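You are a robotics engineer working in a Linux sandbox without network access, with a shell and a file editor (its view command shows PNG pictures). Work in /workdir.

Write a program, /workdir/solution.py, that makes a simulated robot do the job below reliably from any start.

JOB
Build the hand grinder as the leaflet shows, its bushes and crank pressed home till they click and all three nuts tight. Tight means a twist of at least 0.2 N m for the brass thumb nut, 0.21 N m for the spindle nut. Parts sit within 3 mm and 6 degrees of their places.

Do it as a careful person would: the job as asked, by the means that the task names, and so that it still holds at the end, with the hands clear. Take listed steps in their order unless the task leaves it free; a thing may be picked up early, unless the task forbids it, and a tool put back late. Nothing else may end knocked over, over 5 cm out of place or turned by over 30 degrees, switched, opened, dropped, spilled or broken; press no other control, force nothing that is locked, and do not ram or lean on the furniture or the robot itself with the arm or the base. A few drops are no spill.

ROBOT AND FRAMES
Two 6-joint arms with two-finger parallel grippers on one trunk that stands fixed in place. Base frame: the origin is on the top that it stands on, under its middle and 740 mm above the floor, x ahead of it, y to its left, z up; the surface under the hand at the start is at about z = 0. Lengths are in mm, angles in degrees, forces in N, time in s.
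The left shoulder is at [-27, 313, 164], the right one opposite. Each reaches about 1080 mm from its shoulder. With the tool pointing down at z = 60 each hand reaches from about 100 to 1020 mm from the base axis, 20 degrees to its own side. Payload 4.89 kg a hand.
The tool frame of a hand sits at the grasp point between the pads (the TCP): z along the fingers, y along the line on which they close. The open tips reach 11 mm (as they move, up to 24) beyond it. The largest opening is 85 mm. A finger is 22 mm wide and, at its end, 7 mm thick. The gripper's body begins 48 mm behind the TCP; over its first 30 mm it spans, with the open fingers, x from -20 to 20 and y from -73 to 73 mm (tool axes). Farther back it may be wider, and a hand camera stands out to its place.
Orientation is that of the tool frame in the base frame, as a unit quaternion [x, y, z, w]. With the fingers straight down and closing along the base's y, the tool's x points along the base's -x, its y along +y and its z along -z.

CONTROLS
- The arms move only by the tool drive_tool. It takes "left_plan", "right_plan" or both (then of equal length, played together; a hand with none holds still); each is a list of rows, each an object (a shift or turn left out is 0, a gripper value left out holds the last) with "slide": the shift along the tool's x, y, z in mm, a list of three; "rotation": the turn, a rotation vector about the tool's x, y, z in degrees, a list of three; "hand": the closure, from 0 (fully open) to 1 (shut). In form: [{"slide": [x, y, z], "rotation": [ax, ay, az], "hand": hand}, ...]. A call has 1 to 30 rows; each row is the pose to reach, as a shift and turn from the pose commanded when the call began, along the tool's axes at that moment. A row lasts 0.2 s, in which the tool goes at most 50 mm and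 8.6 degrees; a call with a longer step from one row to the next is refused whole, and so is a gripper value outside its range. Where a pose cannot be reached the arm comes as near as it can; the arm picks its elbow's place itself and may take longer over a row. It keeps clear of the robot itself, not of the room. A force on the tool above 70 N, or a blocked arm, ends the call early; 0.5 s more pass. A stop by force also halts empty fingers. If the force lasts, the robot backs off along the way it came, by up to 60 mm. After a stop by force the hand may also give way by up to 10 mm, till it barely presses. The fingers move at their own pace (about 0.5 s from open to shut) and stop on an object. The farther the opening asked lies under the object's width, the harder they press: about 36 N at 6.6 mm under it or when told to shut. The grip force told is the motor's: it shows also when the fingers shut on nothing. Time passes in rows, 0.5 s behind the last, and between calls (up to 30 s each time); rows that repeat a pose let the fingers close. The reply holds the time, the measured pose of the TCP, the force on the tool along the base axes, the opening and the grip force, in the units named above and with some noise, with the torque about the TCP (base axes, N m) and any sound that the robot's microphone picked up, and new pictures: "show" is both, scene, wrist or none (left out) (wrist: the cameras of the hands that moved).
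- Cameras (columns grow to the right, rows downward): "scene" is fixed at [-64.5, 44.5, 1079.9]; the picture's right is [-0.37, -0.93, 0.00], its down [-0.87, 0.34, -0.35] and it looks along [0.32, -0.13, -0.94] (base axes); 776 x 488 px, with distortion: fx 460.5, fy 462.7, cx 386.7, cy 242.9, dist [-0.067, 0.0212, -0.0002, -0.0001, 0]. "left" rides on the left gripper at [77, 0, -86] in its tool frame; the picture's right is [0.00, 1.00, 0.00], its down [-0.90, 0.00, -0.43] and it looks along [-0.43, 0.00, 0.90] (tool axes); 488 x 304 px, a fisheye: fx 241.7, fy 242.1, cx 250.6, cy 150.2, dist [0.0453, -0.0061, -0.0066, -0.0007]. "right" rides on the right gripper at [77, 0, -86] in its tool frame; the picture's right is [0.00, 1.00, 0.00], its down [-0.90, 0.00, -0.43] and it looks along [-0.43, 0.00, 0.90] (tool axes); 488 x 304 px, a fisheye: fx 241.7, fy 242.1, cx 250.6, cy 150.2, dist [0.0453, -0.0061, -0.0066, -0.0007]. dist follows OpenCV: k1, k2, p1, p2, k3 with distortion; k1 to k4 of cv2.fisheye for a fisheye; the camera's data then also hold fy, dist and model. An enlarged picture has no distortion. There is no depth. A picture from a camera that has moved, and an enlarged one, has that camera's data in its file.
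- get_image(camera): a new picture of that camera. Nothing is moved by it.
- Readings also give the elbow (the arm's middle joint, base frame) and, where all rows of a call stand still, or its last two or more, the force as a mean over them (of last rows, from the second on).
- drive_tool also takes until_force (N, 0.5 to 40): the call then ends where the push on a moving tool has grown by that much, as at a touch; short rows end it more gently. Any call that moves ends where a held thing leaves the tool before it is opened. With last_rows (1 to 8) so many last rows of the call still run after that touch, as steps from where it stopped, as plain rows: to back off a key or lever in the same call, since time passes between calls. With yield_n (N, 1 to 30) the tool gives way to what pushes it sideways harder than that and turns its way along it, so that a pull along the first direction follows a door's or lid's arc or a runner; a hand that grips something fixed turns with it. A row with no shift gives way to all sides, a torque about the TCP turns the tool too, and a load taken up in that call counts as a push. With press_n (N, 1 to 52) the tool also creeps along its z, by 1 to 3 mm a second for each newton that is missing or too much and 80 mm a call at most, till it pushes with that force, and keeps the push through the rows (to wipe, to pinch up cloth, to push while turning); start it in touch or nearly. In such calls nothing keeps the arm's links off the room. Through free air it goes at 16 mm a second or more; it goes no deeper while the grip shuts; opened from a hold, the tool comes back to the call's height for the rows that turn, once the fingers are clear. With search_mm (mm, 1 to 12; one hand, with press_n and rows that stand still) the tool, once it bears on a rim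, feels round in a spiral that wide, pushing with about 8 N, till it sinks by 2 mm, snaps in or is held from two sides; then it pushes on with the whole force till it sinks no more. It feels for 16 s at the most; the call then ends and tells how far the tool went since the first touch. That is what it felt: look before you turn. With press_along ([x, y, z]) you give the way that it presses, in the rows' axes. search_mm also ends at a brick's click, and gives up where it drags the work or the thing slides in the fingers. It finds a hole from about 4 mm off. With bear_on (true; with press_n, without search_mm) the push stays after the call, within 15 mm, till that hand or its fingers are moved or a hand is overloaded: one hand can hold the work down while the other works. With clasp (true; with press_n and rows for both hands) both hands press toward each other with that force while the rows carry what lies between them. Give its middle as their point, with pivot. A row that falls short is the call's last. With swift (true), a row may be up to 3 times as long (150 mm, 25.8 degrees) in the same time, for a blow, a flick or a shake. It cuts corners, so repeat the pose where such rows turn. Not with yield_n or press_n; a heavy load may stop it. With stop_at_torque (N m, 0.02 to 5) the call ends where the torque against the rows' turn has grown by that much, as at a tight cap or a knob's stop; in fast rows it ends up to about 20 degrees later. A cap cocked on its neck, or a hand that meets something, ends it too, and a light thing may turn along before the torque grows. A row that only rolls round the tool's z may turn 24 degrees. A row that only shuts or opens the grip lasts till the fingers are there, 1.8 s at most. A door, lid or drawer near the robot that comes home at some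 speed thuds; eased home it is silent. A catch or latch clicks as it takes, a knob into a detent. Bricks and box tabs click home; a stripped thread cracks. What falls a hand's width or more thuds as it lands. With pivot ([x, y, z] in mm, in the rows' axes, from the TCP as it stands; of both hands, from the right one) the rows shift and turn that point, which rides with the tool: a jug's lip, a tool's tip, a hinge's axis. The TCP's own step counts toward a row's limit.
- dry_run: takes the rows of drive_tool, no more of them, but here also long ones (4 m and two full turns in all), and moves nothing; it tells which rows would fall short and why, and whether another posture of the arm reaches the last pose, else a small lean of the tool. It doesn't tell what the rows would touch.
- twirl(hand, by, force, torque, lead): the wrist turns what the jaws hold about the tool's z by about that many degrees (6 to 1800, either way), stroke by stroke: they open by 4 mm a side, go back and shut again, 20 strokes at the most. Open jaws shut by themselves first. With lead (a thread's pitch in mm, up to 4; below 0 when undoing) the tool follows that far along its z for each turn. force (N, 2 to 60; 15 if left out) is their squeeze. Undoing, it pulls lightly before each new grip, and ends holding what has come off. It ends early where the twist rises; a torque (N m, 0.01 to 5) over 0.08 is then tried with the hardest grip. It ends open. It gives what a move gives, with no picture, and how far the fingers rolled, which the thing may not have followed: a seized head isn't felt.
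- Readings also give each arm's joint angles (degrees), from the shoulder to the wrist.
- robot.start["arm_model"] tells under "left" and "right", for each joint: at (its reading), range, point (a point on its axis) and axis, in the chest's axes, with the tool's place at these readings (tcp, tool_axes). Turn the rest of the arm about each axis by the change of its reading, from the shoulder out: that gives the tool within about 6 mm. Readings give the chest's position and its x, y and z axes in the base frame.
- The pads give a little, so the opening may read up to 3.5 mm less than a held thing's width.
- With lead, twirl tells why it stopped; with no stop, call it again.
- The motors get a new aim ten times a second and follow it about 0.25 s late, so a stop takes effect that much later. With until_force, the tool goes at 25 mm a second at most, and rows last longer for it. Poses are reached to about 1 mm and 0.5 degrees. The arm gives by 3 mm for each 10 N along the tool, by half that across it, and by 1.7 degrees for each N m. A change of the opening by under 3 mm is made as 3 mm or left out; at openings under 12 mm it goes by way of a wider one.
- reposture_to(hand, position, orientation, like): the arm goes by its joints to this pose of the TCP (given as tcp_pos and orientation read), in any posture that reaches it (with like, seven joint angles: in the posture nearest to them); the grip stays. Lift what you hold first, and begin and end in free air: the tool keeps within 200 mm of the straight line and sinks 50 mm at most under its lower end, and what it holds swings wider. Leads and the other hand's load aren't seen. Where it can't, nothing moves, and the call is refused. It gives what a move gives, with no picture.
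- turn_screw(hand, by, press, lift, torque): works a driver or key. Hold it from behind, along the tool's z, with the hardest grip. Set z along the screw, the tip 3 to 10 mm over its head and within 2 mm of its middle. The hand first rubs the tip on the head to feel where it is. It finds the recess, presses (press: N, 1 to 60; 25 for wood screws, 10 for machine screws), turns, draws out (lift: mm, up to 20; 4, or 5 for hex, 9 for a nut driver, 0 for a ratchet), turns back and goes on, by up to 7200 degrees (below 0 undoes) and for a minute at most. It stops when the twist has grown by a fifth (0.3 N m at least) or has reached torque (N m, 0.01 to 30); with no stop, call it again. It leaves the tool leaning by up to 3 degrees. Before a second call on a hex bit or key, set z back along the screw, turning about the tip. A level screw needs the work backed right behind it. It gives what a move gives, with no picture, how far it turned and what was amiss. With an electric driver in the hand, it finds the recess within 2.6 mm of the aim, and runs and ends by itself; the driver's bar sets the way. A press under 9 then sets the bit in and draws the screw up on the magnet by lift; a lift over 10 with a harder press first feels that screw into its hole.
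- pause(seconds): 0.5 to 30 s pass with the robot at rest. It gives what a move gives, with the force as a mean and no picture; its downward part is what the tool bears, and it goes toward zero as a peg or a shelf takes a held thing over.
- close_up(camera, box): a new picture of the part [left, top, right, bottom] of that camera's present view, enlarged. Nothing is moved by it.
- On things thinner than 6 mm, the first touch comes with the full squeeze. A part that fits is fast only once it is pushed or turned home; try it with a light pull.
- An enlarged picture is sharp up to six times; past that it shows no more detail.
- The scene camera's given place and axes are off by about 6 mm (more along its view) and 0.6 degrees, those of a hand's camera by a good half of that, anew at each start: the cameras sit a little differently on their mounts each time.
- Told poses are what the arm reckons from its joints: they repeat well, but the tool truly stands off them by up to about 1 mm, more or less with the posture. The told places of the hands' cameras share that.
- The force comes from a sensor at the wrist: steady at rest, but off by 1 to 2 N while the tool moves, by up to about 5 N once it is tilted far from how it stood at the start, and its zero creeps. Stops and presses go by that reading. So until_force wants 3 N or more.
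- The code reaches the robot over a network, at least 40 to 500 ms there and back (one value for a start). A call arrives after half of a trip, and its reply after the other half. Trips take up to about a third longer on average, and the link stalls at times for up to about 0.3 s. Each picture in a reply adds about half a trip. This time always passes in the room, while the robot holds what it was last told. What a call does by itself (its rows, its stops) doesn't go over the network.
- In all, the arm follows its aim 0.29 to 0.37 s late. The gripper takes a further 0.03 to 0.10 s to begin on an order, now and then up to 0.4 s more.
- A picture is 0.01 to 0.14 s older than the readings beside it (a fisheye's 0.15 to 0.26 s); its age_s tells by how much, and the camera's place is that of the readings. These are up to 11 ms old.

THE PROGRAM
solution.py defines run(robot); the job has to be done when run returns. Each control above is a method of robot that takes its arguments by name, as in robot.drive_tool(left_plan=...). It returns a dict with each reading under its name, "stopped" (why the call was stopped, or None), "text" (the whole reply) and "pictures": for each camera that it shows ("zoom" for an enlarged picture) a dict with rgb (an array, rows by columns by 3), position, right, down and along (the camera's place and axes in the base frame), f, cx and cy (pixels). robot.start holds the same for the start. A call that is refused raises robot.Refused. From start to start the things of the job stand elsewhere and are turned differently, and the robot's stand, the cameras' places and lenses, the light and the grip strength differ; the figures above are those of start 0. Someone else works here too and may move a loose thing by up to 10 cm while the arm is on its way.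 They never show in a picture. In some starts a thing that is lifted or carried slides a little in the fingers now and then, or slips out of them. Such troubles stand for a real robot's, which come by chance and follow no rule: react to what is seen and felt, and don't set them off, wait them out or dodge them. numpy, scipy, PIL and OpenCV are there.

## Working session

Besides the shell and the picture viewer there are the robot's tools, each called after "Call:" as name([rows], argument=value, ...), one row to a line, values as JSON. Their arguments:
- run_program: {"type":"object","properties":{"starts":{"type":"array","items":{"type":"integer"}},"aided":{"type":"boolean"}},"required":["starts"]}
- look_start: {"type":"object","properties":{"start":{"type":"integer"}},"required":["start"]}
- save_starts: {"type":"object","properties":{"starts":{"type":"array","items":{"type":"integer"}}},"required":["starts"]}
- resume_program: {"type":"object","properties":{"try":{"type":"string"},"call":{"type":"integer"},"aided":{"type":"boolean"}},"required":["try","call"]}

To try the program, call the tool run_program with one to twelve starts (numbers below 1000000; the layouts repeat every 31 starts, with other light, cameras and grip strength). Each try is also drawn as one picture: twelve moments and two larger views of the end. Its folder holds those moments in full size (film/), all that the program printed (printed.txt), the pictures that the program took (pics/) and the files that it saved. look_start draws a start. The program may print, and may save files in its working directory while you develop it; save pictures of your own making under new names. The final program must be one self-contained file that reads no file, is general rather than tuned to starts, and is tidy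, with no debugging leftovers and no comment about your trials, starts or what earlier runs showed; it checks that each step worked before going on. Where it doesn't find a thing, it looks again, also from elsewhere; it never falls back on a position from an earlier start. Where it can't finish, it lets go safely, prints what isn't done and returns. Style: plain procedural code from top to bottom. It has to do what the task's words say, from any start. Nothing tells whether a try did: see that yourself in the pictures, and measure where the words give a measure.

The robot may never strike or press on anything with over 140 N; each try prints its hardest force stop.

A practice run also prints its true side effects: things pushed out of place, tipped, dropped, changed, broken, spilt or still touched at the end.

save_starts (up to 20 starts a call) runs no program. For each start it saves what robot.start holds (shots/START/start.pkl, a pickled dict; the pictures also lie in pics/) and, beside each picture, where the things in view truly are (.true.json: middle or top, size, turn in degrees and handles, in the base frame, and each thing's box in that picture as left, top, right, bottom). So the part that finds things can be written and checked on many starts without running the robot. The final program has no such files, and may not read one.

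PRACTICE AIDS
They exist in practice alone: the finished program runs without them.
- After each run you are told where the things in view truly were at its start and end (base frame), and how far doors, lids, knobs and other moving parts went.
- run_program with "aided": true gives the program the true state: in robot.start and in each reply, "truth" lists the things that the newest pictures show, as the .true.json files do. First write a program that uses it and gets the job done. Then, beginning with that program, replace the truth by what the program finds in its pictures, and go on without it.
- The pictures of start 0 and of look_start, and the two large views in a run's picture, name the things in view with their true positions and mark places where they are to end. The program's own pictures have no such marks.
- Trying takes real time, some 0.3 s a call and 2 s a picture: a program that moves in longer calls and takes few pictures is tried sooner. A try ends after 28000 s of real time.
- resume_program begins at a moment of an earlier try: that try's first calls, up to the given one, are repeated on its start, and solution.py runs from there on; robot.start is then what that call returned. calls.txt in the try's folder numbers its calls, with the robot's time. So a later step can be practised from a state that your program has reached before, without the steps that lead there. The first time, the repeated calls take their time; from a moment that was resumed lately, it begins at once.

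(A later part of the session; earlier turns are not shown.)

```bash
cd /workdir; g(){ awk -v a=$2 -v b=$3 '{n=substr($1,2)+0; if(n>=a&&n<=b) print}' runs/046_start$1/log.txt | grep -v "measure(\|watch(\|restock ->\|inspect(\|inspect ->" | cut -c1-${4:-270}; echo; }; g 64 821 828 420; g 62 917 950; g 65 341 356; g 62 1129 1175 220
```

```text
[821 2030s]   height_over(right tool rest(279.7,-612.3,13.1 t0.1 y-87)s0.75 (46.0,-44.0,14.6 t0.0 y0)) -> 0.49 true[279.0, -612.0, 57.0] tilt0 yaw-87.0 z[15.0, 99.0]  
[821 2030s] mount -> None  cpu13 
[821 2030s] mount(crank [-46 0 98]) 
[826 2042s]    drive_tool right {} p=[436.2, -811.8, 132.3] F=[1.4, 0.7, 3.6] T=[0.37, 0.19, -0.17] gap=47.3 ['the right forearm leant on something, up to 78 N', 'stopped in row 17 (right hand): the arm was blocked (forearm on something outside); the commanded pose is now the measured one'] 

[917 2065s]  recover -> None []  
[924 2077s]   confirm(2views spindle nut(393.6,-224.3,24.0 t0.0 y15)s0.91) -> True spindle nut(394.1,-223.6,21.9 t0.0 y15)s0.77   
[924 2077s]  plan_move(spindle nut(394.1,-223.6,21.9 t0.0 y15)s0.77 [24] 27.70 []) -> plan[right c65 w30.6 b32 pitch0 tool(394.1,-223.6,49.1 t180.0 y-139)]  cpu9 
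[930 2095s]   drive_tool right {'until_force': 8} p=[393.4, -223.3, 57.7] F=[0.2, 0.9, 1.0] T=[-0.13, 0.01, -0.01] gap=42.8 ["stopped in row 5 (right hand): the force on the tool changed by as much as was asked; the commanded pose now lies on the row's line, as far alon
[932 2098s]  take(spindle nut(394.1,-223.6,21.9 t0.0 y15)s0.77 plan[right c65 w30.6 b32 pitch0 tool(394.1,-223.6,49.1 t180.0 y-139)]) -> False gap 42.8  
[939 2107s]   confirm(2views spindle nut(394.0,-223.4,21.9 t0.0 y15)s0.77) -> True spindle nut(394.2,-223.3,22.0 t0.0 y15)s0.82   
[939 2107s]  plan_move(spindle nut(394.2,-223.3,22.0 t0.0 y15)s0.82 [24] 27.70 [[right (394.1,-223.6,49.1 t180.0 y-139)]]) -> plan[left c70 w30.6 b32 pitch0 tool(394.2,-223.3,49.2 t180.0 y43)]  cpu9 
[947 2132s]   drive_tool left {'until_force': 8} p=[395.9, -223.7, 57.6] F=[0.5, 0.2, 2.4] T=[0.08, 0.28, -0.03] gap=42.0 ["stopped in row 5 (left hand): the force on the tool changed by as much as was asked; the commanded pose now lies on the row's line, as far along a
[949 2134s]  take(spindle nut(394.2,-223.3,22.0 t0.0 y15)s0.82 plan[left c70 w30.6 b32 pitch0 tool(394.2,-223.3,49.2 t180.0 y43)]) -> False gap 41.6  

[341 637s]  recover -> None [] cpu5 
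[347 647s]   confirm(2views pillar(325.2,29.2,14.0 t0.0 y5)s0.68) -> True pillar(324.7,29.5,14.3 t0.0 y5)s0.61 true[325.0, 29.0, 43.0] tilt0 yaw-69.0 z[15.0, 71.0]  
[347 647s]  plan_move(pillar(324.7,29.5,14.3 t0.0 y5)s0.61 [24] 95 []) -> plan[left c139 w18 b40 pitch25 tool(334.3,21.0,71.1 t155.0 y138)]  cpu24 
[353 681s]   drive_tool left {'until_force': 8} p=[340.1, 15.5, 88.0] F=[-0.9, 1.4, 2.1] T=[-0.25, -0.18, 0.04] gap=30.0 ["stopped in row 5 (left hand): the force on the tool changed by as much as was asked; the commanded pose now lies on the row's line, as far along as
[355 684s]  take(pillar(324.7,29.5,14.3 t0.0 y5)s0.61 plan[left c139 w18 b40 pitch25 tool(334.3,21.0,71.1 t155.0 y138)]) -> False gap 30.0  

[1129 2599s]   confirm(2views crank(352.3,-380.5,24.0 t0.0 y-93)s0.71) -> True crank(352.8,-381.5,22.0 t0.0 y-95)s0.74   
[1129 2599s]  plan_move(crank(352.8,-381.5,22.0 t0.0 y-95)s0.74 [(152.1,-20.9,97.8 t0.0 y142)] 27 []) -> plan[right c53 w18 b40 pitch0 tool(349.3,-421.4,80.5 t180.0 y85)]  cpu11 
[1137 2626s]  take(crank(352.8,-381.5,22.0 t0.0 y-95)s0.74 plan[right c53 w18 b40 pitch0 tool(349.3,-421.4,80.5 t180.0 y85)]) -> True gap 18.8  
[1138 2628s]  insert(right [-46 0 98] 40) 
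[1139 2628s]    DRY  row 7, 8, 9, 10, 11, 12 (row 7: the arm would meet the robot's body; short by 27.0 mm and 14.0 degrees; another posture o 
[1139 2628s]   bring(right [(152.1,-20.9,97.8 t0.0 y142)] 40 27) -> None  cpu8  !1 travels failed, first r(120.7,4.2,183.6 t179.7 y-38)
[1139 2628s]  insert -> None  cpu8 
[1139 2628s]  set_down(right 40 [48]) 
[1143 2643s]   refit_load(right) -> True moved [-0.2  0.   0.1] turned [ 0.  -0.1  0.1] gap 18.8 (343.9,-93.1,29.4 t0.3 y30)   
[1146 2649s]    drive_tool right {'until_force': 4} p=[379.3, -72.5, 58.3] F=[0.7, 1.1, -0.3] T=[-0.15, 0.04, -0.02] gap=18.8 ["stopped in row 6 (right hand): the force on the tool changed by as much as was asked; the co
[1146 2649s]   sink(right (378.9,-73.3,58.9 t179.7 y-150) 4) -> -0.56   
[1148 2652s]  set_down -> True   
[1156 2662s]   confirm(2views crank(344.4,-92.7,-0.5 t0.2 y30)s0.74) -> False crank(344.7,-94.8,15.6 t142.0 y33)s0.70  cpu4 
[1156 2662s]   take_stock(2views [361, -83, 27] 57.49) -> [crank(348.3,-89.8,0.0 t0.0 y28)s0.68]   
[1156 2662s]   confirm(2views crank(348.3,-89.8,0.0 t0.0 y28)s0.68) -> False crank(350.3,-89.7,0.0 t0.0 y31)s0.68  cpu4 
[1156 2662s]  restock([188, -50, 0] 900 [crank]) 
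```

```bash
cd /workdir && ls && wc -l src/*.py && cat solution.py && ls dev tmp | head -100
```

```text
dev
log.txt
pics
runs
shots
solution.py
src
start0
tmp
   199 src/10_shapes.py
   100 src/20_arm.py
   154 src/30_fit.py
   353 src/40_move.py
    87 src/50_measure.py
   274 src/52_find.py
    96 src/54_room.py
   304 src/56_watch.py
   195 src/60_grasp.py
   521 src/70_steps.py
    33 src/90_run.py
  2316 total
import sys; sys.path.insert(0,'/workdir/dev')
import drop
def run(robot): drop.run(robot,4,200)
dev:
__pycache__
aid.py
ba.py
ba2.py
cls.py
cstat.py
dims.py
dims_bed.py
drop.py
drv.py
ex.py
exp1.py
fd.py
lg.py
lib.py
m7.py
mont.py
odd.py
pic.py
sand.py
sj.py
surv.py
wall.py

tmp:
F0.pkl
F1.pkl
F2.pkl
F3.pkl
F4.pkl
F5.pkl
F6.pkl
F7.pkl
F8.pkl
F9.pkl
a.png
b_ghost.txt
b_tilted.txt
c_ghost.txt
c_tilted.txt
cal7.pkl
cal7b.pkl
lay.py
level.txt
m1.py
m2.py
main.py
none_2_30.pkl
none_2_45.pkl
none_2_48.pkl
none_2_90.pkl
o1
o1.txt
o2
o2.txt
o22.txt
old_racks.py
probe.py
probe2.py
q.py
rests.py
solution_v1.py
src_bak
src_v1
t1.py
t10.py
t11.py
t12.py
t13.py
t14.py
t15.py
t16.py
t17.py
t18.py
t19.py
t2.py
t20.py
t21.py
t22.py
t23.py
t24.py
t3.py
t30.py
t31.py
t32.py
t33.py
t34.py
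t35.py
t4.py
t5.py
t6.py
t7.py
t8.py
t9.py
```

```bash
cd /workdir && cat src/10_shapes.py src/20_arm.py src/40_move.py
```

```text
"""Builds the hand grinder of the leaflet with two arms and their hand cameras.

Lengths are in mm, angles in degrees, poses are 4 x 4 matrices in the base frame.
"""
import re
from functools import lru_cache
from itertools import islice, product

import cv2
import numpy as np
from scipy.ndimage import maximum_filter1d
from scipy.optimize import least_squares
from scipy.signal import find_peaks
from scipy.spatial.distance import cdist
from scipy.spatial.transform import Rotation

# ------------------------------------------------------------------ poses

UP = np.array([0.0, 0.0, 1.0])
BALL = np.array([step / np.linalg.norm(step) for step in np.array(list(product((-1, 0, 1), repeat=3))) if step.any()])


def frame(position=(0, 0, 0), turn=(0, 0, 0)):
    """The pose with this position and rotation vector."""
    pose = np.eye(4)
    pose[:3, :3] = Rotation.from_rotvec(np.array(turn, float), degrees=True).as_matrix()
    pose[:3, 3] = position
    return pose


def apply(pose, points):
    return np.asarray(points) @ pose[:3, :3].T + pose[:3, 3]


def inverse(pose):
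    back = np.eye(4)
    back[:3, :3] = pose[:3, :3].T
    back[:3, 3] = -pose[:3, 3] @ pose[:3, :3]
    return back


def turn_of(pose):
    return Rotation.from_matrix(pose[:3, :3]).as_rotvec(degrees=True)


def size(vector):
    return float(np.linalg.norm(vector))


def wrap(angle, period=360.0):
    return (angle + period / 2) % period - period / 2


def heading(vector):
    return float(np.degrees(np.arctan2(vector[1], vector[0])))


def raised(pose, height):
    return frame((0, 0, height)) @ pose


# ------------------------------------------------------------------ shapes
# A shape is a list of upright prisms; those of colour "bore" are holes.


def bar(half_x, half_y, low, high, colour, x=0.0, y=0.0, corner=0.0, teeth=0, phase=0.0):
    return {"at": np.array([x, y]), "half": np.array([half_x, half_y]), "corner": corner,
            "low": low, "high": high, "colour": colour, "teeth": teeth, "phase": phase}


def rod(radius, low, high, colour, x=0.0, y=0.0):
    return bar(radius, radius, low, high, colour, x, y, radius)


def wheel(teeth, low, high, colour, phase=0.0):
    """A gear wheel of module 2, whose pitch radius equals its number of teeth."""
    return bar(teeth, teeth, low, high, colour, 0.0, 0.0, teeth, teeth, phase)


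SHAPES = {
    "bed": [bar(109.8, 50.8, 0, 14, "green", y=-9, corner=12), bar(35.3, 9.1, 13.9, 14, "pale", -40, -47),
            bar(11, 8.5, 14, 61.5, "green", 46, -44), bar(7.4, 5, 14, 60.7, "bore", 46, -44)]
    + [rod(13.9, 14, 29, "green", x) for x in (-46, 0, 46)]
    + [rod(8.1, 14, 28.5, "bore", x) for x in (-46, 0, 46)]
    + [rod(4, 14, 95.5, "grey", x) for x in (-92, 92)],
    "bush": [rod(7.6, 0, 14.4, "orange"), rod(11.3, 14.4, 22, "orange"), rod(5.25, 0, 21.3, "bore")],
    "pinion": [rod(4.9, 0, 17, "grey"), wheel(14, 17, 29.5, "grey"), rod(9.9, 29.5, 49.6, "grey"),
               rod(7, 49.6, 62, "grey"), rod(3.9, 62, 110, "grey"), rod(3.2, 110, 111, "grey")],
    "double gear": [rod(4.9, 0, 17, "grey"), wheel(32, 17, 28, "grey"), wheel(14, 28, 42, "grey"),
                    rod(9.9, 42, 49.6, "grey"), rod(7, 49.6, 66.5, "grey"), rod(5.4, 66.5, 68, "grey")],
    "drive gear": [rod(4.9, 0, 17, "grey"), rod(9.9, 17, 31, "grey"), wheel(32, 31, 41, "yellow"),
                   rod(9.9, 41, 49.6, "grey"), rod(7, 49.6, 77, "grey"), rod(5, 77, 91, "grey"),
                   rod(3.8, 91, 92, "grey")],
    "pillar": [rod(8.95, 0, 56, "dark"), rod(4.4, 0, 55.2, "bore")],
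    "bridge": [bar(107, 16, 0, 9.8, "green")] + [rod(7.5, 0, 9.8, "bore", x) for x in (-46, 0, 46)]
    + [rod(4.6, 0, 9.8, "bore", x) for x in (-92, 92)],
    "flange": [rod(16.95, 0.5, 7.1, "pale"), rod(16, 0, 8, "pale"), rod(4.4, 0, 7.4, "bore")],
    "thumb nut": [rod(7.9, 0, 3, "yellow"), rod(13.2, 3, 14, "yellow"), rod(4.4, 0.6, 13.3, "bore")],
    "stone": [rod(28, 0.5, 15.6, "pink"), rod(19, 0, 16.1, "pale"), rod(4.4, 0, 15.3, "bore")],
    "tool rest": [bar(6.9, 4.4, 0, 75.2, "dark"), bar(19.8, 11.8, 75.2, 83.8, "dark")],
    "crank": [rod(11, 0, 20.8, "red"), bar(18, 6.8, 14.7, 20.5, "red", 27.7), rod(7, 20.5, 56, "wood", 40),
              rod(9, 32, 50, "wood", 40)],
    "spindle nut": [rod(9, 0, 3.2, "dark"), rod(15.2, 3.2, 15, "dark"), rod(4.4, 0.6, 14.3, "bore")],
}
TOOTH = np.array([(-2.3, 1.85), (-1.2, 1.58), (-0.1, 1.35), (0.8, 0.9)])  # radial place, half width
TOOTH_TIP, TOOTH_ROOT = 1.7, -2.9


def solids(shape):
    return [prism for prism in shape if prism["colour"] != "bore"]


def flat_distance(prism, xy):
    """Signed distance of points from a prism's cross-section."""
    q = np.abs(xy - prism["at"]) - prism["half"] + prism["corner"]
    outside = np.hypot(np.maximum(q[..., 0], 0), np.maximum(q[..., 1], 0))
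    return outside + np.minimum(np.maximum(q[..., 0], q[..., 1]), 0) - prism["corner"]


def distance(shape, points):
    """Signed distance of points (in the shape's frame) from the shape."""
    nearest = np.full(len(points), np.inf)
    for prism in solids(shape):
        across = flat_distance(prism, points[:, :2]) - (TOOTH_TIP if prism["teeth"] else 0)
        along = np.maximum(prism["low"] - points[:, 2], points[:, 2] - prism["high"])
        outside = np.hypot(np.maximum(across, 0), np.maximum(along, 0))
        nearest = np.minimum(nearest, outside + np.minimum(np.maximum(across, along), 0))
    return nearest


def outline(prism, step):
    """Points round a prism's cross-section, about a step apart, and their tangents."""
    points, tangents = [np.zeros((0, 2))], [np.zeros((0, 2))]
    core = prism["half"] - prism["corner"]
    if prism["corner"]:
        count = 4 * int(np.clip(prism["corner"] * 1.57 / step, 3, 20))
        angle = (np.arange(count) + 0.5) * 2 * np.pi / count
        out = np.c_[np.cos(angle), np.sin(angle)]
        points.append(np.sign(out) * core + prism["corner"] * out)
        tangents.append(np.c_[-out[:, 1], out[:, 0]])
    for k in (0, 1):
        if core[k] > 0:
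            count = int(np.clip(2 * core[k] / step, 2, 40))
            for side in (-1, 1):
                line = np.full((count, 2), side * prism["half"][1 - k], float)
                line[:, k] = ((np.arange(count) + 0.5) / count * 2 - 1) * core[k]
                points.append(line)
                tangents.append(np.tile(np.eye(2)[k], (count, 1)))
    return np.vstack(points) + prism["at"], np.vstack(tangents)


def tooth_outline(prism):
    """Points on the flanks, tips and roots of a wheel's teeth, and their tangents."""
    teeth = prism["teeth"]
    flank = teeth + TOOTH[:, 0] + 1j * TOOTH[:, 1]
    slope = np.gradient(flank) / np.abs(np.gradient(flank))
    gap = np.exp(1j * np.pi / teeth)
    points = np.r_[flank[:3], flank[:3].conj(), teeth + TOOTH_TIP, (teeth + TOOTH_ROOT) * gap]
    tangents = np.r_[slope[:3], slope[:3].conj(), 1j, 1j * gap]
    turns = np.exp(1j * (np.radians(prism["phase"]) + np.arange(teeth) * 2 * np.pi / teeth))[:, None]
    points, tangents = (turns * points).ravel(), (turns * tangents).ravel()
    return np.c_[points.real, points.imag] + prism["at"], np.c_[tangents.real, tangents.imag]


def at_height(xy, z):
    return np.c_[xy, np.full(len(xy), float(z))]


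def skin(shape, step):
    """Points all over a shape's surface."""
    points = []
    for prism in solids(shape):
        ring = outline(prism, step)[0]
        for z in np.linspace(prism["low"], prism["high"], 2 + int((prism["high"] - prism["low"]) / step)):
            points.append(at_height(ring, z))
        for share in np.arange(0.1, 0.9, step / prism["half"].min()):
            inner = prism["at"] + (ring[::2] - prism["at"]) * share
            points += [at_height(inner, prism["low"]), at_height(inner, prism["high"])]
    return np.vstack(points)


def hidden(shape, points, eye):
    """Which points (in the shape's frame) the shape hides from the eye."""
    rays = eye - points
    rays[np.abs(rays) < 1e-9] = 1e-9
    covered = np.zeros(len(points), bool)
    for prism in solids(shape):
        a = (np.r_[prism["at"] - prism["half"], prism["low"] + 0.1] - points) / rays
        b = (np.r_[prism["at"] + prism["half"], prism["high"] - 0.1] - points) / rays
        enter = np.maximum(np.minimum(a, b).max(1), 0)
        leave = np.minimum(np.maximum(a, b).min(1), 1)
        near = np.flatnonzero((leave > enter) & ~covered)
        if len(near):
            steps = enter[near, None] + (leave - enter)[near, None] * np.linspace(0, 1, 7)
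            inside = flat_distance(prism, points[near, None, :2] + steps[..., None] * rays[near, None, :2])
            covered[near] = inside.min(1) < -0.2
    return covered


# ------------------------------------------------------------------ the hand and the arm

CAMERA_MOUNT = np.array([[0, -0.9026, -0.4305, 77], [1, 0, 0, 0], [0, -0.4305, 0.9026, -86], [0, 0, 0, 1.0]])
WRIST_SHAPE = [rod(38.5, -200, -98, "grey"), bar(13, 18, -124, -82, "grey", -43),
               bar(19, 15, -118, -83, "grey", 81), bar(15, 8, -128, -104, "grey", 52)]


def tip_reach(gap):
    """How far the finger tips stand beyond the tool point at this opening."""
    return np.sqrt(57.5 ** 2 - (gap / 2 - 5.7) ** 2) - 33.0


def hand_shape(gap):
    """The palm, fingers and links of a hand, in the tool frame."""
    tip, inner = tip_reach(gap), gap / 2
    shape = [bar(19, 20, -62, -48, "grey"), bar(19, 42, -100, -62, "grey")]
    for side in (-1, 1):
        shape += [bar(11, 3.5, tip - 37.5, tip, "grey", y=side * (inner + 3.5)),
                  bar(8, 3, tip - 40, tip - 6, "grey", y=side * (inner + 9.5)),
                  bar(14, 9.5, tip - 44, tip - 37.5, "grey", y=side * (inner + 10.5))]
        for k in range(5):
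            inside = inner + 1 + (6 - inner) * k / 4.5
            outside = inner + 33 + (38 - inner) * min(k / 3.5, 1) * (inner < 38)
            low, high = np.array([k + 1, k]) / 5 * (-50 - tip) + tip - 44
            shape.append(bar(15.5 if k == 0 else 19.5, (outside - inside) / 2, low, high, "grey",
                             y=side * (outside + inside) / 2))
    return shape


SIDE = {"left": 1, "right": -1}
OTHER = {"left": "right", "right": "left"}
SHOULDER, UPPER_ARM, FOREARM, WRIST_ASIDE, WRIST_AHEAD, TOOL_LENGTH = 164.0, 425.0, 392.0, 134.0, 100.0, 242.0
HOUSING, HOUSING_ASIDE = 90.0, 140.0  # a ball round the shoulder's housing, which swings low over the bench


def foot(hand):
    return np.array([60.0, 420.0 * SIDE[hand], 0.0])


def pointing_down(position, yaw, pitch=0.0):
    """A tool pose whose camera looks toward yaw; a pitch of 25.5 makes it look straight down."""
    return frame(position, (0, 0, yaw)) @ frame(turn=(0, 180 + pitch, 0))


def arm_axes(hand, swing):
    c, s = np.cos(np.radians(swing)), np.sin(np.radians(swing))
    return np.array([c, s, 0.0]), SIDE[hand] * np.array([s, -c, 0.0])


def posture(hand, tool):
    """The arm's swing, its wrist's reach and height, and the wrist's nod, lean and roll."""
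    along = tool[:3, 2]
    wrist = tool[:3, 3] - TOOL_LENGTH * along - foot(hand)
    reach = np.sqrt(max(wrist[0] ** 2 + wrist[1] ** 2 - WRIST_ASIDE ** 2, 1.0))
    swing = wrap(heading(wrist) + SIDE[hand] * heading((reach, WRIST_ASIDE)))
    ahead, aside = arm_axes(hand, swing)
    nod = np.arctan2(-along @ ahead, -along[2])
    back = np.sin(nod) * UP - np.cos(nod) * ahead
    roll = heading((tool[:3, 0] @ back, -SIDE[hand] * np.cross(back, tool[:3, 0]) @ along))
    return np.array([swing, reach, wrist[2], np.degrees(nod), np.degrees(np.arcsin(along @ aside)), roll])


def tool_of(hand, stance):
    """The tool pose of a posture."""
    ahead, aside = arm_axes(hand, stance[0])
    nod, lean, roll = np.radians(stance[3:])
    back = np.sin(nod) * UP - np.cos(nod) * ahead
    along = -np.cos(lean) * (np.sin(nod) * ahead + np.cos(nod) * UP) + np.sin(lean) * aside
    across = np.cos(roll) * back - SIDE[hand] * np.sin(roll) * np.cross(along, back)
    tool = np.eye(4)
    tool[:3, :3] = np.c_[across, np.cross(along, across), along]
    tool[:3, 3] = foot(hand) + stance[1] * ahead + WRIST_ASIDE * aside + stance[2] * UP + TOOL_LENGTH * along
    return tool


def joints(stance):
    """The angles of shoulder, elbow and first wrist joint in a posture, and the arm's stretch."""
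    nod = np.radians(stance[3])
    out, up = stance[1] - WRIST_AHEAD * np.cos(nod), stance[2] - SHOULDER + WRIST_AHEAD * np.sin(nod)
    bend = np.arccos(np.clip((out ** 2 + up ** 2 - UPPER_ARM ** 2 - FOREARM ** 2) / (2 * UPPER_ARM * FOREARM), -1, 1))
    lift = np.arctan2(out, up) - np.arctan2(FOREARM * np.sin(bend), UPPER_ARM + FOREARM * np.cos(bend))
    return np.degrees(lift), np.degrees(bend), np.degrees(lift + bend - nod), np.hypot(out, up)


def links(hand, stance):
    """The arm as a chain of balls: rows of x, y, z, radius."""
    ahead, aside = arm_axes(hand, stance[0])
    lift, bend = np.radians(joints(stance)[:2])
    shoulder = foot(hand) + SHOULDER * UP
    elbow = shoulder + UPPER_ARM * (np.sin(lift) * ahead + np.cos(lift) * UP)
    fore = elbow + FOREARM * (np.sin(lift + bend) * ahead + np.cos(lift + bend) * UP)
    tool = tool_of(hand, stance)
    wrist = tool[:3, 3] - TOOL_LENGTH * tool[:3, 2]
    pieces = [(foot(hand), shoulder, 62, 4), (shoulder, shoulder + 165 * aside, 60, 6),
              (shoulder + 138 * aside, elbow + 138 * aside, 56, 9), (elbow + 165 * aside, elbow, 60, 4),
              (elbow, fore, 44, 10), (fore - 20 * aside, fore + WRIST_ASIDE * aside, 42, 5),
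              (fore + WRIST_ASIDE * aside, wrist, 42, 3), (wrist - 25 * tool[:3, 2], wrist + 60 * tool[:3, 2], 42, 3)]
    return np.vstack([np.c_[np.linspace(a, b, count), np.full(count, radius)] for a, b, radius, count in pieces])



# ------------------------------------------------------------------ keeping clear
# A thing is a dict with a name, a shape and a pose. A load is a thing and its pose in the tool frame.

ARMS = {}
THINGS = []
MAST = {"name": "mast", "pose": np.eye(4),
        "shape": [rod(46, 0, 60, "grey", -5), bar(100, 28, 60, 120, "grey", -50), bar(70, 34, 120, 900, "grey", -85)]}
FEET = {"name": "feet", "pose": np.eye(4), "shape": [rod(76, 0, 110, "grey", *foot(hand)[:2]) for hand in SIDE]}
AMPLE = 30.0


class Trouble(Exception):
    """A step can't be done."""


class Slipped(Exception):
    """A part has left the fingers."""


@lru_cache(maxsize=None)
def hand_skin(gap):
    return np.vstack([skin(hand_shape(gap)[2:], 5), skin(hand_shape(gap)[:2] + WRIST_SHAPE, 11)])


@lru_cache(maxsize=None)
def part_skin(name):
    return skin(SHAPES[name], 5)


def bulk(thing):
    """The middle and the radius of a ball round a thing."""
    if "ball" not in thing:
        low = np.min([np.r_[p["at"] - p["half"], p["low"]] for p in thing["shape"]], axis=0)
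        high = np.max([np.r_[p["at"] + p["half"], p["high"]] for p in thing["shape"]], axis=0)
        thing["ball"] = (low + high) / 2, size(high - low) / 2
    return apply(thing["pose"], thing["ball"][0]), thing["ball"][1]


def room_at(points, radii, things):
< truncated lines 340-342 >
...) + radii.max() + AMPLE
    for thing in things:
        middle, radius = bulk(thing)
        if size(np.clip(middle, low, high) - middle) < radius:
            near = ((points - middle) ** 2).sum(1) < (radius + radii + least) ** 2
            if near.any():
                local = apply(inverse(thing["pose"]), points[near])
                least = min(least, (distance(thing["shape"], local) - radii[near]).min())
    return least


def named(name):
    return [thing for thing in THINGS if thing["name"] == name]


def standing(*but):
    """The things that no hand holds, without these."""
    left_out = list(but) + [arm["load"][0] for arm in ARMS.values() if arm["load"]]
    return [thing for thing in THINGS if not any(thing is other for other in left_out)]


def hand_points(tool, gap, load=None):
    points = hand_skin(round(gap))
    return apply(tool, np.vstack([points, apply(load[1], part_skin(load[0]["name"]))]) if load else points)


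def lowest(tool, gap, load=None):
    return hand_points(tool, gap, load)[:, 2].min()


def arm_balls(hand, tool):
    """An arm with its hand as balls."""
    round_hand = np.c_[apply(tool, [(0, 0, -10), (0, 0, -90), (60, 0, -100), (0, 0, -150)]), [60, 75, 45, 45]]
    return np.vstack([links(hand, posture(hand, tool)), round_hand])


def swings_freely(hand, swing):
    """Whether the shoulder's housing passes all things as the arm swings there, or at least comes no nearer."""
    angles = np.radians(np.linspace(posture(hand, ARMS[hand]["aim"])[0], swing, 40) - 90 * SIDE[hand])
    middles = foot(hand) + at_height(HOUSING_ASIDE * np.c_[np.cos(angles), np.sin(angles)], SHOULDER)
    least = room_at(middles, HOUSING, standing())
    return least > 0 or least > room_at(middles[:1], HOUSING, standing()) - 1


def arm_room(hand, tool, other=None):
    """How far an arm keeps from its limits, itself, the other arm and the things; below 0 it can't go there."""
    stance = posture(hand, tool)
    lift, bend, tip, stretch = joints(stance)
    spare = min(160 - abs(stance[0]), 90 + lift, 105 - lift, 157.5 - bend, tip + 60, 265 - tip,
                65 - abs(stance[4]), 168 - abs(stance[5]))
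    least = min(stance[1] - 110, 2 * (808 - stretch), 3 * spare)
    if least < 0:
        return least
    if not swings_freely(hand, stance[0]):
        return -np.inf
    balls, points = links(hand, stance), apply(tool, hand_skin(60)[::12])
    mine = np.vstack([balls, np.c_[points, np.zeros(len(points))]])
    others = arm_balls(OTHER[hand], ARMS[OTHER[hand]]["aim"] if other is None else other)
    return min(least, (cdist(points, balls[:23, :3]) - balls[:23, 3]).min() - 12,
               (cdist(mine[:, :3], others[:, :3]) - others[:, 3] - mine[:, 3:]).min() - 20,
               room_at(mine[4:, :3], mine[4:, 3], [MAST, *named("wall")]), (balls[10:, 2] - balls[10:, 3]).min() - 15,
               room_at(balls[4:, :3], balls[4:, 3], standing()) - 3)


# ------------------------------------------------------------------ moving
# An arm's "aim" is the pose last commanded and its "tool" the pose last measured.


def take_readings(reply):
    for hand, arm in ARMS.items():
        if hand + "_tcp_pos" in reply:
            turn = Rotation.from_quat(reply[hand + "_orientation"]).as_rotvec(degrees=True)
            arm.update(tool=frame(reply[hand + "_tcp_pos"], turn), gap=reply[hand + "_finger_gap"],
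                       grip=reply[hand + "_grip_force"], twist=reply[hand + "_ft_torque"][2])
            if arm["load"]:
                arm["load"][0]["pose"] = arm["tool"] @ arm["load"][1]
    return reply


def rows_to(hand, poses):
    """The rows that lead through these poses; their turns run on past half a circle."""
    rows, last = [], np.zeros(3)
    for step in inverse(ARMS[hand]["aim"]) @ np.array(poses):
        turn = turn_of(step)
        last = min((turn, turn * (1 - 360 / max(size(turn), 1e-6))), key=lambda either: size(either - last))
        rows.append({"slide": step[:3, 3].tolist(), "rotation": last.tolist()})
    return rows


def drive(robot, hand, rows, **options):
    """Plays rows and keeps track of the aim, which is drawn toward the measured pose."""
    arm = ARMS[hand]
    reply = take_readings(robot.drive_tool(**{hand + "_plan": rows}, **options))
    slide = rows[-1].get("slide", (0, 0, 0))
    aim = arm["aim"] @ frame(slide, rows[-1].get("rotation", (0, 0, 0)))
    shift, turn = arm["tool"][:3, 3] - aim[:3, 3], turn_of(arm["tool"] @ inverse(aim))
    trust = 0.2 if size(slide[:2]) > 10 else 0.0
    arm["aim"] = frame(turn=turn * np.where(np.abs(turn) > 0.6, 1, trust)) @ aim
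    arm["aim"][:3, 3] = aim[:3, 3] + shift * np.where(np.abs(shift) > 1.1, 1, trust)
    if arm["load"] and arm["gap"] < 3:
        raise Slipped
    return reply


def apart(a, b):
    """The distance and the angle between two poses."""
    cosine = (np.trace(a[:3, :3].T @ b[:3, :3]) - 1) / 2
    return size(b[:3, 3] - a[:3, 3]), float(np.degrees(np.arccos(np.clip(cosine, -1, 1))))


def line(start, goal, step=40.0):
    """Poses on the straight way to a goal."""
    far, angle = apart(start, goal)
    count = max(1, int(np.ceil(max(far / step, angle / 7.5))))
    move = inverse(start) @ goal
    return [start @ frame(move[:3, 3] * k / count, turn_of(move) * k / count) for k in range(1, count + 1)]


def sweep(hand, start, goal, step):
    """Poses on the way that changes the arm's posture evenly."""
    first, last = posture(hand, start), posture(hand, goal)
    shares = np.linspace(0, 1, 13)
    poses = [tool_of(hand, first + (last - first) * share) for share in shares]
    rows = np.cumsum([0] + [max(np.divide(apart(a, b), (step, 7.3))) + 1e-6 for a, b in zip(poses, poses[1:])])
    shares = np.interp(np.linspace(0, rows[-1], int(rows[-1]) + 2)[1:], rows, shares)
    return [tool_of(hand, first + (last - first) * share) for share in shares]


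def route(hand, start, goal, gap, load=None):
    """A clear way to the goal, or None. A load is kept low, an empty hand above all that the bench may hold."""
    things, step = standing(*named("wall")) + [MAST, FEET], 26 if load else 44
    limit = min(arm_room(hand, start), max(arm_room(hand, goal), -10), 0) - 1
    sagging = load and (load[0], inverse(start) @ raised(start, -8) @ load[1])

    def clear(tool, margin, *loads):
        return (all(room_at(hand_points(tool, gap, held), 0, things) >= margin for held in loads)
                and arm_room(hand, tool) >= limit)

    def lifted(poses):
        lows = np.array([lowest(tool, gap, load) for tool in poses])
        gone = np.cumsum([0] + [size(b[:2, 3] - a[:2, 3]) for a, b in zip(poses, poses[1:])])
        ramp = np.minimum(lows[0] + 0.8 * gone, lows[-1] + 0.8 * (gone[-1] - gone))
        heights = np.full(len(lows), 22.0) if load else np.maximum(lows, np.minimum(ramp, 135))
        heights[[0, -1]] = lows[[0, -1]]
        for k, tool in enumerate(poses):
            while not clear(raised(tool, heights[k] - lows[k]), 8, load, *[sagging] * bool(load)):
                heights[k] += 8 + heights[k] / 12
                if heights[k] > 520:
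                    return None
        heights = maximum_filter1d(heights, 3)
        poses = [raised(tool, rise) for tool, rise in zip(poses, heights - lows)]
        for end, above in ((start, poses[0]), (goal, poses[-1])):
            margin = min(room_at(hand_points(end, gap), 0, things), 8) - 1.5
            if not all(clear(tool, margin, None) for tool in line(end, above, 12)):
                return None
        if min(arm_room(hand, tool) for tool in poses) >= limit:
            return (heights + 30).sum(), [start] + poses + [goal]

    ends, aside, ways = (posture(hand, start), posture(hand, goal)), np.cross(UP, goal[:3, 3] - start[:3, 3]), []
    halfway = tool_of(hand, sum(ends) / 2)
    bent = [[frame(bend * aside / max(size(aside), 200)) @ halfway] for bend in (0, 80, -80, 170, -170)]
    drawn_in = [[tool_of(hand, np.array([end[0], reach, 610, *end[3:5] * bool(load), end[5]])) for end in ends]
                for reach in (420, 280)]
    for stops in bent + drawn_in:
        if ways and (not load or size(aside) < 120 or len(stops) > 1):
            break
        way = lifted([start] + [tool for a, b in zip([start] + stops, stops + [goal]) for tool in sweep(hand, a, b, step)])
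        ways += [way] * bool(way)
    poses = min(ways, key=lambda way: way[0])[1] if ways else []
    return [tool for a, b in zip(poses, poses[1:]) if sum(apart(a, b)) > 0.01 for tool in line(a, b, step + 3)] or poses[-1:] or None


def reachable(robot, hand, poses):
    """Asks the robot whether the arm can follow these poses."""
    poses = poses[::-1][::1 + len(poses) // 30][::-1]
    try:
        return "fall short" not in robot.dry_run(**{hand + "_plan": rows_to(hand, poses)})["text"]
    except robot.Refused:
        return True


def follow(robot, hand, poses, **options):
    """Moves through the poses and comes to rest; gives the reason if the robot stopped short."""
    while poses:
        rows = rows_to(hand, poses[:22])
        poses = poses[22:]
        stopped = drive(robot, hand, rows + rows[-1:] * (not poses), **options)["stopped"]
        if stopped or poses and apart(ARMS[hand]["aim"], poses[0])[0] > 49.5:
            return stopped or "fell short"
    return None


def go_straight(robot, hand, goal, step=40.0, **options):
    return follow(robot, hand, line(ARMS[hand]["aim"], goal, step), **options)


def make_headroom(robot, hand):
    """Shifts a hand a little if its arm has no room to rise from where it is."""
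    arm = ARMS[hand]

    def headroom(shift):
        way = line(arm["aim"], frame(shift) @ arm["aim"], 10)
        free = all(room_at(hand_points(tool, arm["gap"], arm["load"]), 0, standing()) > 3 for tool in way)
        return min(arm_room(hand, tool) for tool in (way[-1], raised(way[-1], 40))) if free else -np.inf

    if arm_room(hand, raised(arm["aim"], 40)) < 0:
        shift = max(40 * BALL[BALL[:, 2] >= 0], key=headroom)
        if headroom(shift) > arm_room(hand, raised(arm["aim"], 40)) + 5:
            go_straight(robot, hand, frame(shift) @ arm["aim"], 15)


def travel(robot, hand, goal):
    """Goes to the goal by a clear way; tells whether the tool got there."""
    arm = ARMS[hand]
    make_headroom(robot, hand)
    poses = route(hand, arm["aim"], goal, arm["gap"], arm["load"])
    if poses is None or not reachable(robot, hand, poses) or follow(robot, hand, poses):
        return False
    if 1.2 < max(apart(arm["tool"], goal)) < 25:
        go_straight(robot, hand, goal)
    return max(apart(arm["tool"], goal)) < 3


def set_gap(robot, hand, gap, rows=2):
    return drive(robot, hand, [{"hand": float(np.clip(1 - gap / 85.4, 0, 1))}] * rows)


def parking(hand, spots):
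    """Resting poses for an arm while the other works at these spots, the best first."""
    columns = np.vstack([np.linspace((*spot[:2], 100), (*spot[:2], 450), 5) for spot in spots])
    columns = np.vstack([columns, (columns + foot(OTHER[hand])) / 2 + (0, 0, 350)])
    worker = np.vstack([links(OTHER[hand], posture(OTHER[hand], pointing_down((*spot[:2], 80), 0)))[10:] for spot in spots])
    tools = [tool_of(hand, np.array([SIDE[hand] * swing, reach, 610, 0, 0, 0]))
             for swing, reach in ((-35, 280), (-10, 280), (15, 280), (45, 360), (80, 420), (115, 420))]
    if lowest(ARMS[hand]["aim"], 85) > 150:
        tools.append(ARMS[hand]["aim"])

    def merit(tool):
        balls = arm_balls(hand, tool)[8:]
        return min((cdist(np.vstack([columns, worker[:, :3]]), balls[:, :3]) - balls[:, 3]).min(), 190) - effort(hand, tool) / 2

    return sorted((tool for tool in tools if arm_room(hand, tool) > 0), key=merit, reverse=True) or [ARMS[hand]["aim"]]


def make_way(robot, hand, spots):
    """Gets the other arm out of the way of this hand's work at these spots."""
    other = OTHER[hand]
    for tool in parking(other, spots):
        if max(apart(tool, ARMS[other]["aim"])) < 5 or travel(robot, other, tool):
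            return


# ------------------------------------------------------------------ looking


def body(hand, tool, other):
    """The robot as the balls that may block a hand's view."""
    mast = [(-5, 0, 20, 50)] + [(-60, 0, z, 70) for z in range(80, 700, 70)]
    return np.vstack([links(hand, posture(hand, tool))[:-6], arm_balls(OTHER[hand], other), mast])


def look(robot, hand, spot=None, radius=0.0):
    """An enlarged picture of a ball round a spot, or of all before the fingers."""
    arm = ARMS[hand]
    lens, pose = arm["lens"], arm["tool"] @ arm["mount"]
    middle, half = np.array([lens["cx"], 152.0]), 152.0
    if spot is not None:
        ray = apply(inverse(pose), spot)
        off_axis = np.arctan2(size(ray[:2]), ray[2])
        middle = (lens["cx"], lens["cy"]) + lens["f"] * off_axis * ray[:2] / max(size(ray[:2]), 1e-6)
        half = np.clip(lens["f"] * np.arctan2(radius, size(ray)), 41, 152)
    middle = np.clip(middle, half, np.array(lens["rgb"].shape[1::-1]) - half)
    box = [int(round(edge)) for edge in (*(middle - half), *(middle + half))]
    picture = robot.close_up(camera=hand, box=box)["pictures"]["zoom"]
    return {"rgb": picture["rgb"], "smooth": cv2.GaussianBlur(picture["rgb"].astype(np.float32), (0, 0), 0.8),
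            "pose": pose, "f": picture["f"], "centre": np.array([picture["cx"], picture["cy"]]), "faint": 0.035,
            "hand": hand, "tool": arm["tool"], "blockers": [(hand_shape(arm["gap"]), arm["tool"])],
            "balls": body(hand, arm["tool"], ARMS[OTHER[hand]]["tool"]), "slack": arm["slack"]}


def viewpoint(spot, far, yaw, slant, above=0.0):
    """The tool pose whose camera sees a spot from so far, slanted from the vertical, so many degrees above its axis."""
    tool = pointing_down((0, 0, 0), yaw, 25.5 + above - slant)
    camera = tool @ CAMERA_MOUNT
    ray = camera[:3, :3] @ (0, -np.sin(np.radians(above)), np.cos(np.radians(above)))
    return frame(np.asarray(spot) - far * ray - camera[:3, 3]) @ tool


def effort(hand, tool):
    """About how many rows it takes the arm to get to a pose."""
    change = posture(hand, tool) - posture(hand, ARMS[hand]["aim"])
    return size(change / (5, 45, 45, 8, 8, 8))


def go_to_one(robot, hand, tools):
    """Goes to the first of these poses that has room and can be reached."""
    arm = ARMS[hand]
    clear = (tool for tool in tools if arm_room(hand, tool) > 8 and lowest(tool, arm["gap"], arm["load"]) > 15
             and room_at(hand_points(tool, arm["gap"], arm["load"]), 0, standing()) > 12)
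    return any(travel(robot, hand, tool) for tool in islice(clear, 6))


def wake(robot):
    """Starts afresh from what the robot tells at the start."""
    THINGS.clear()
    for hand in SIDE:
        ARMS[hand] = {"mount": CAMERA_MOUNT, "lens": robot.start["pictures"][hand], "load": None, "slack": 4.0,
                      "woods": []}
    take_readings(robot.start)
    for arm in ARMS.values():
        arm["aim"] = arm["tool"]
```

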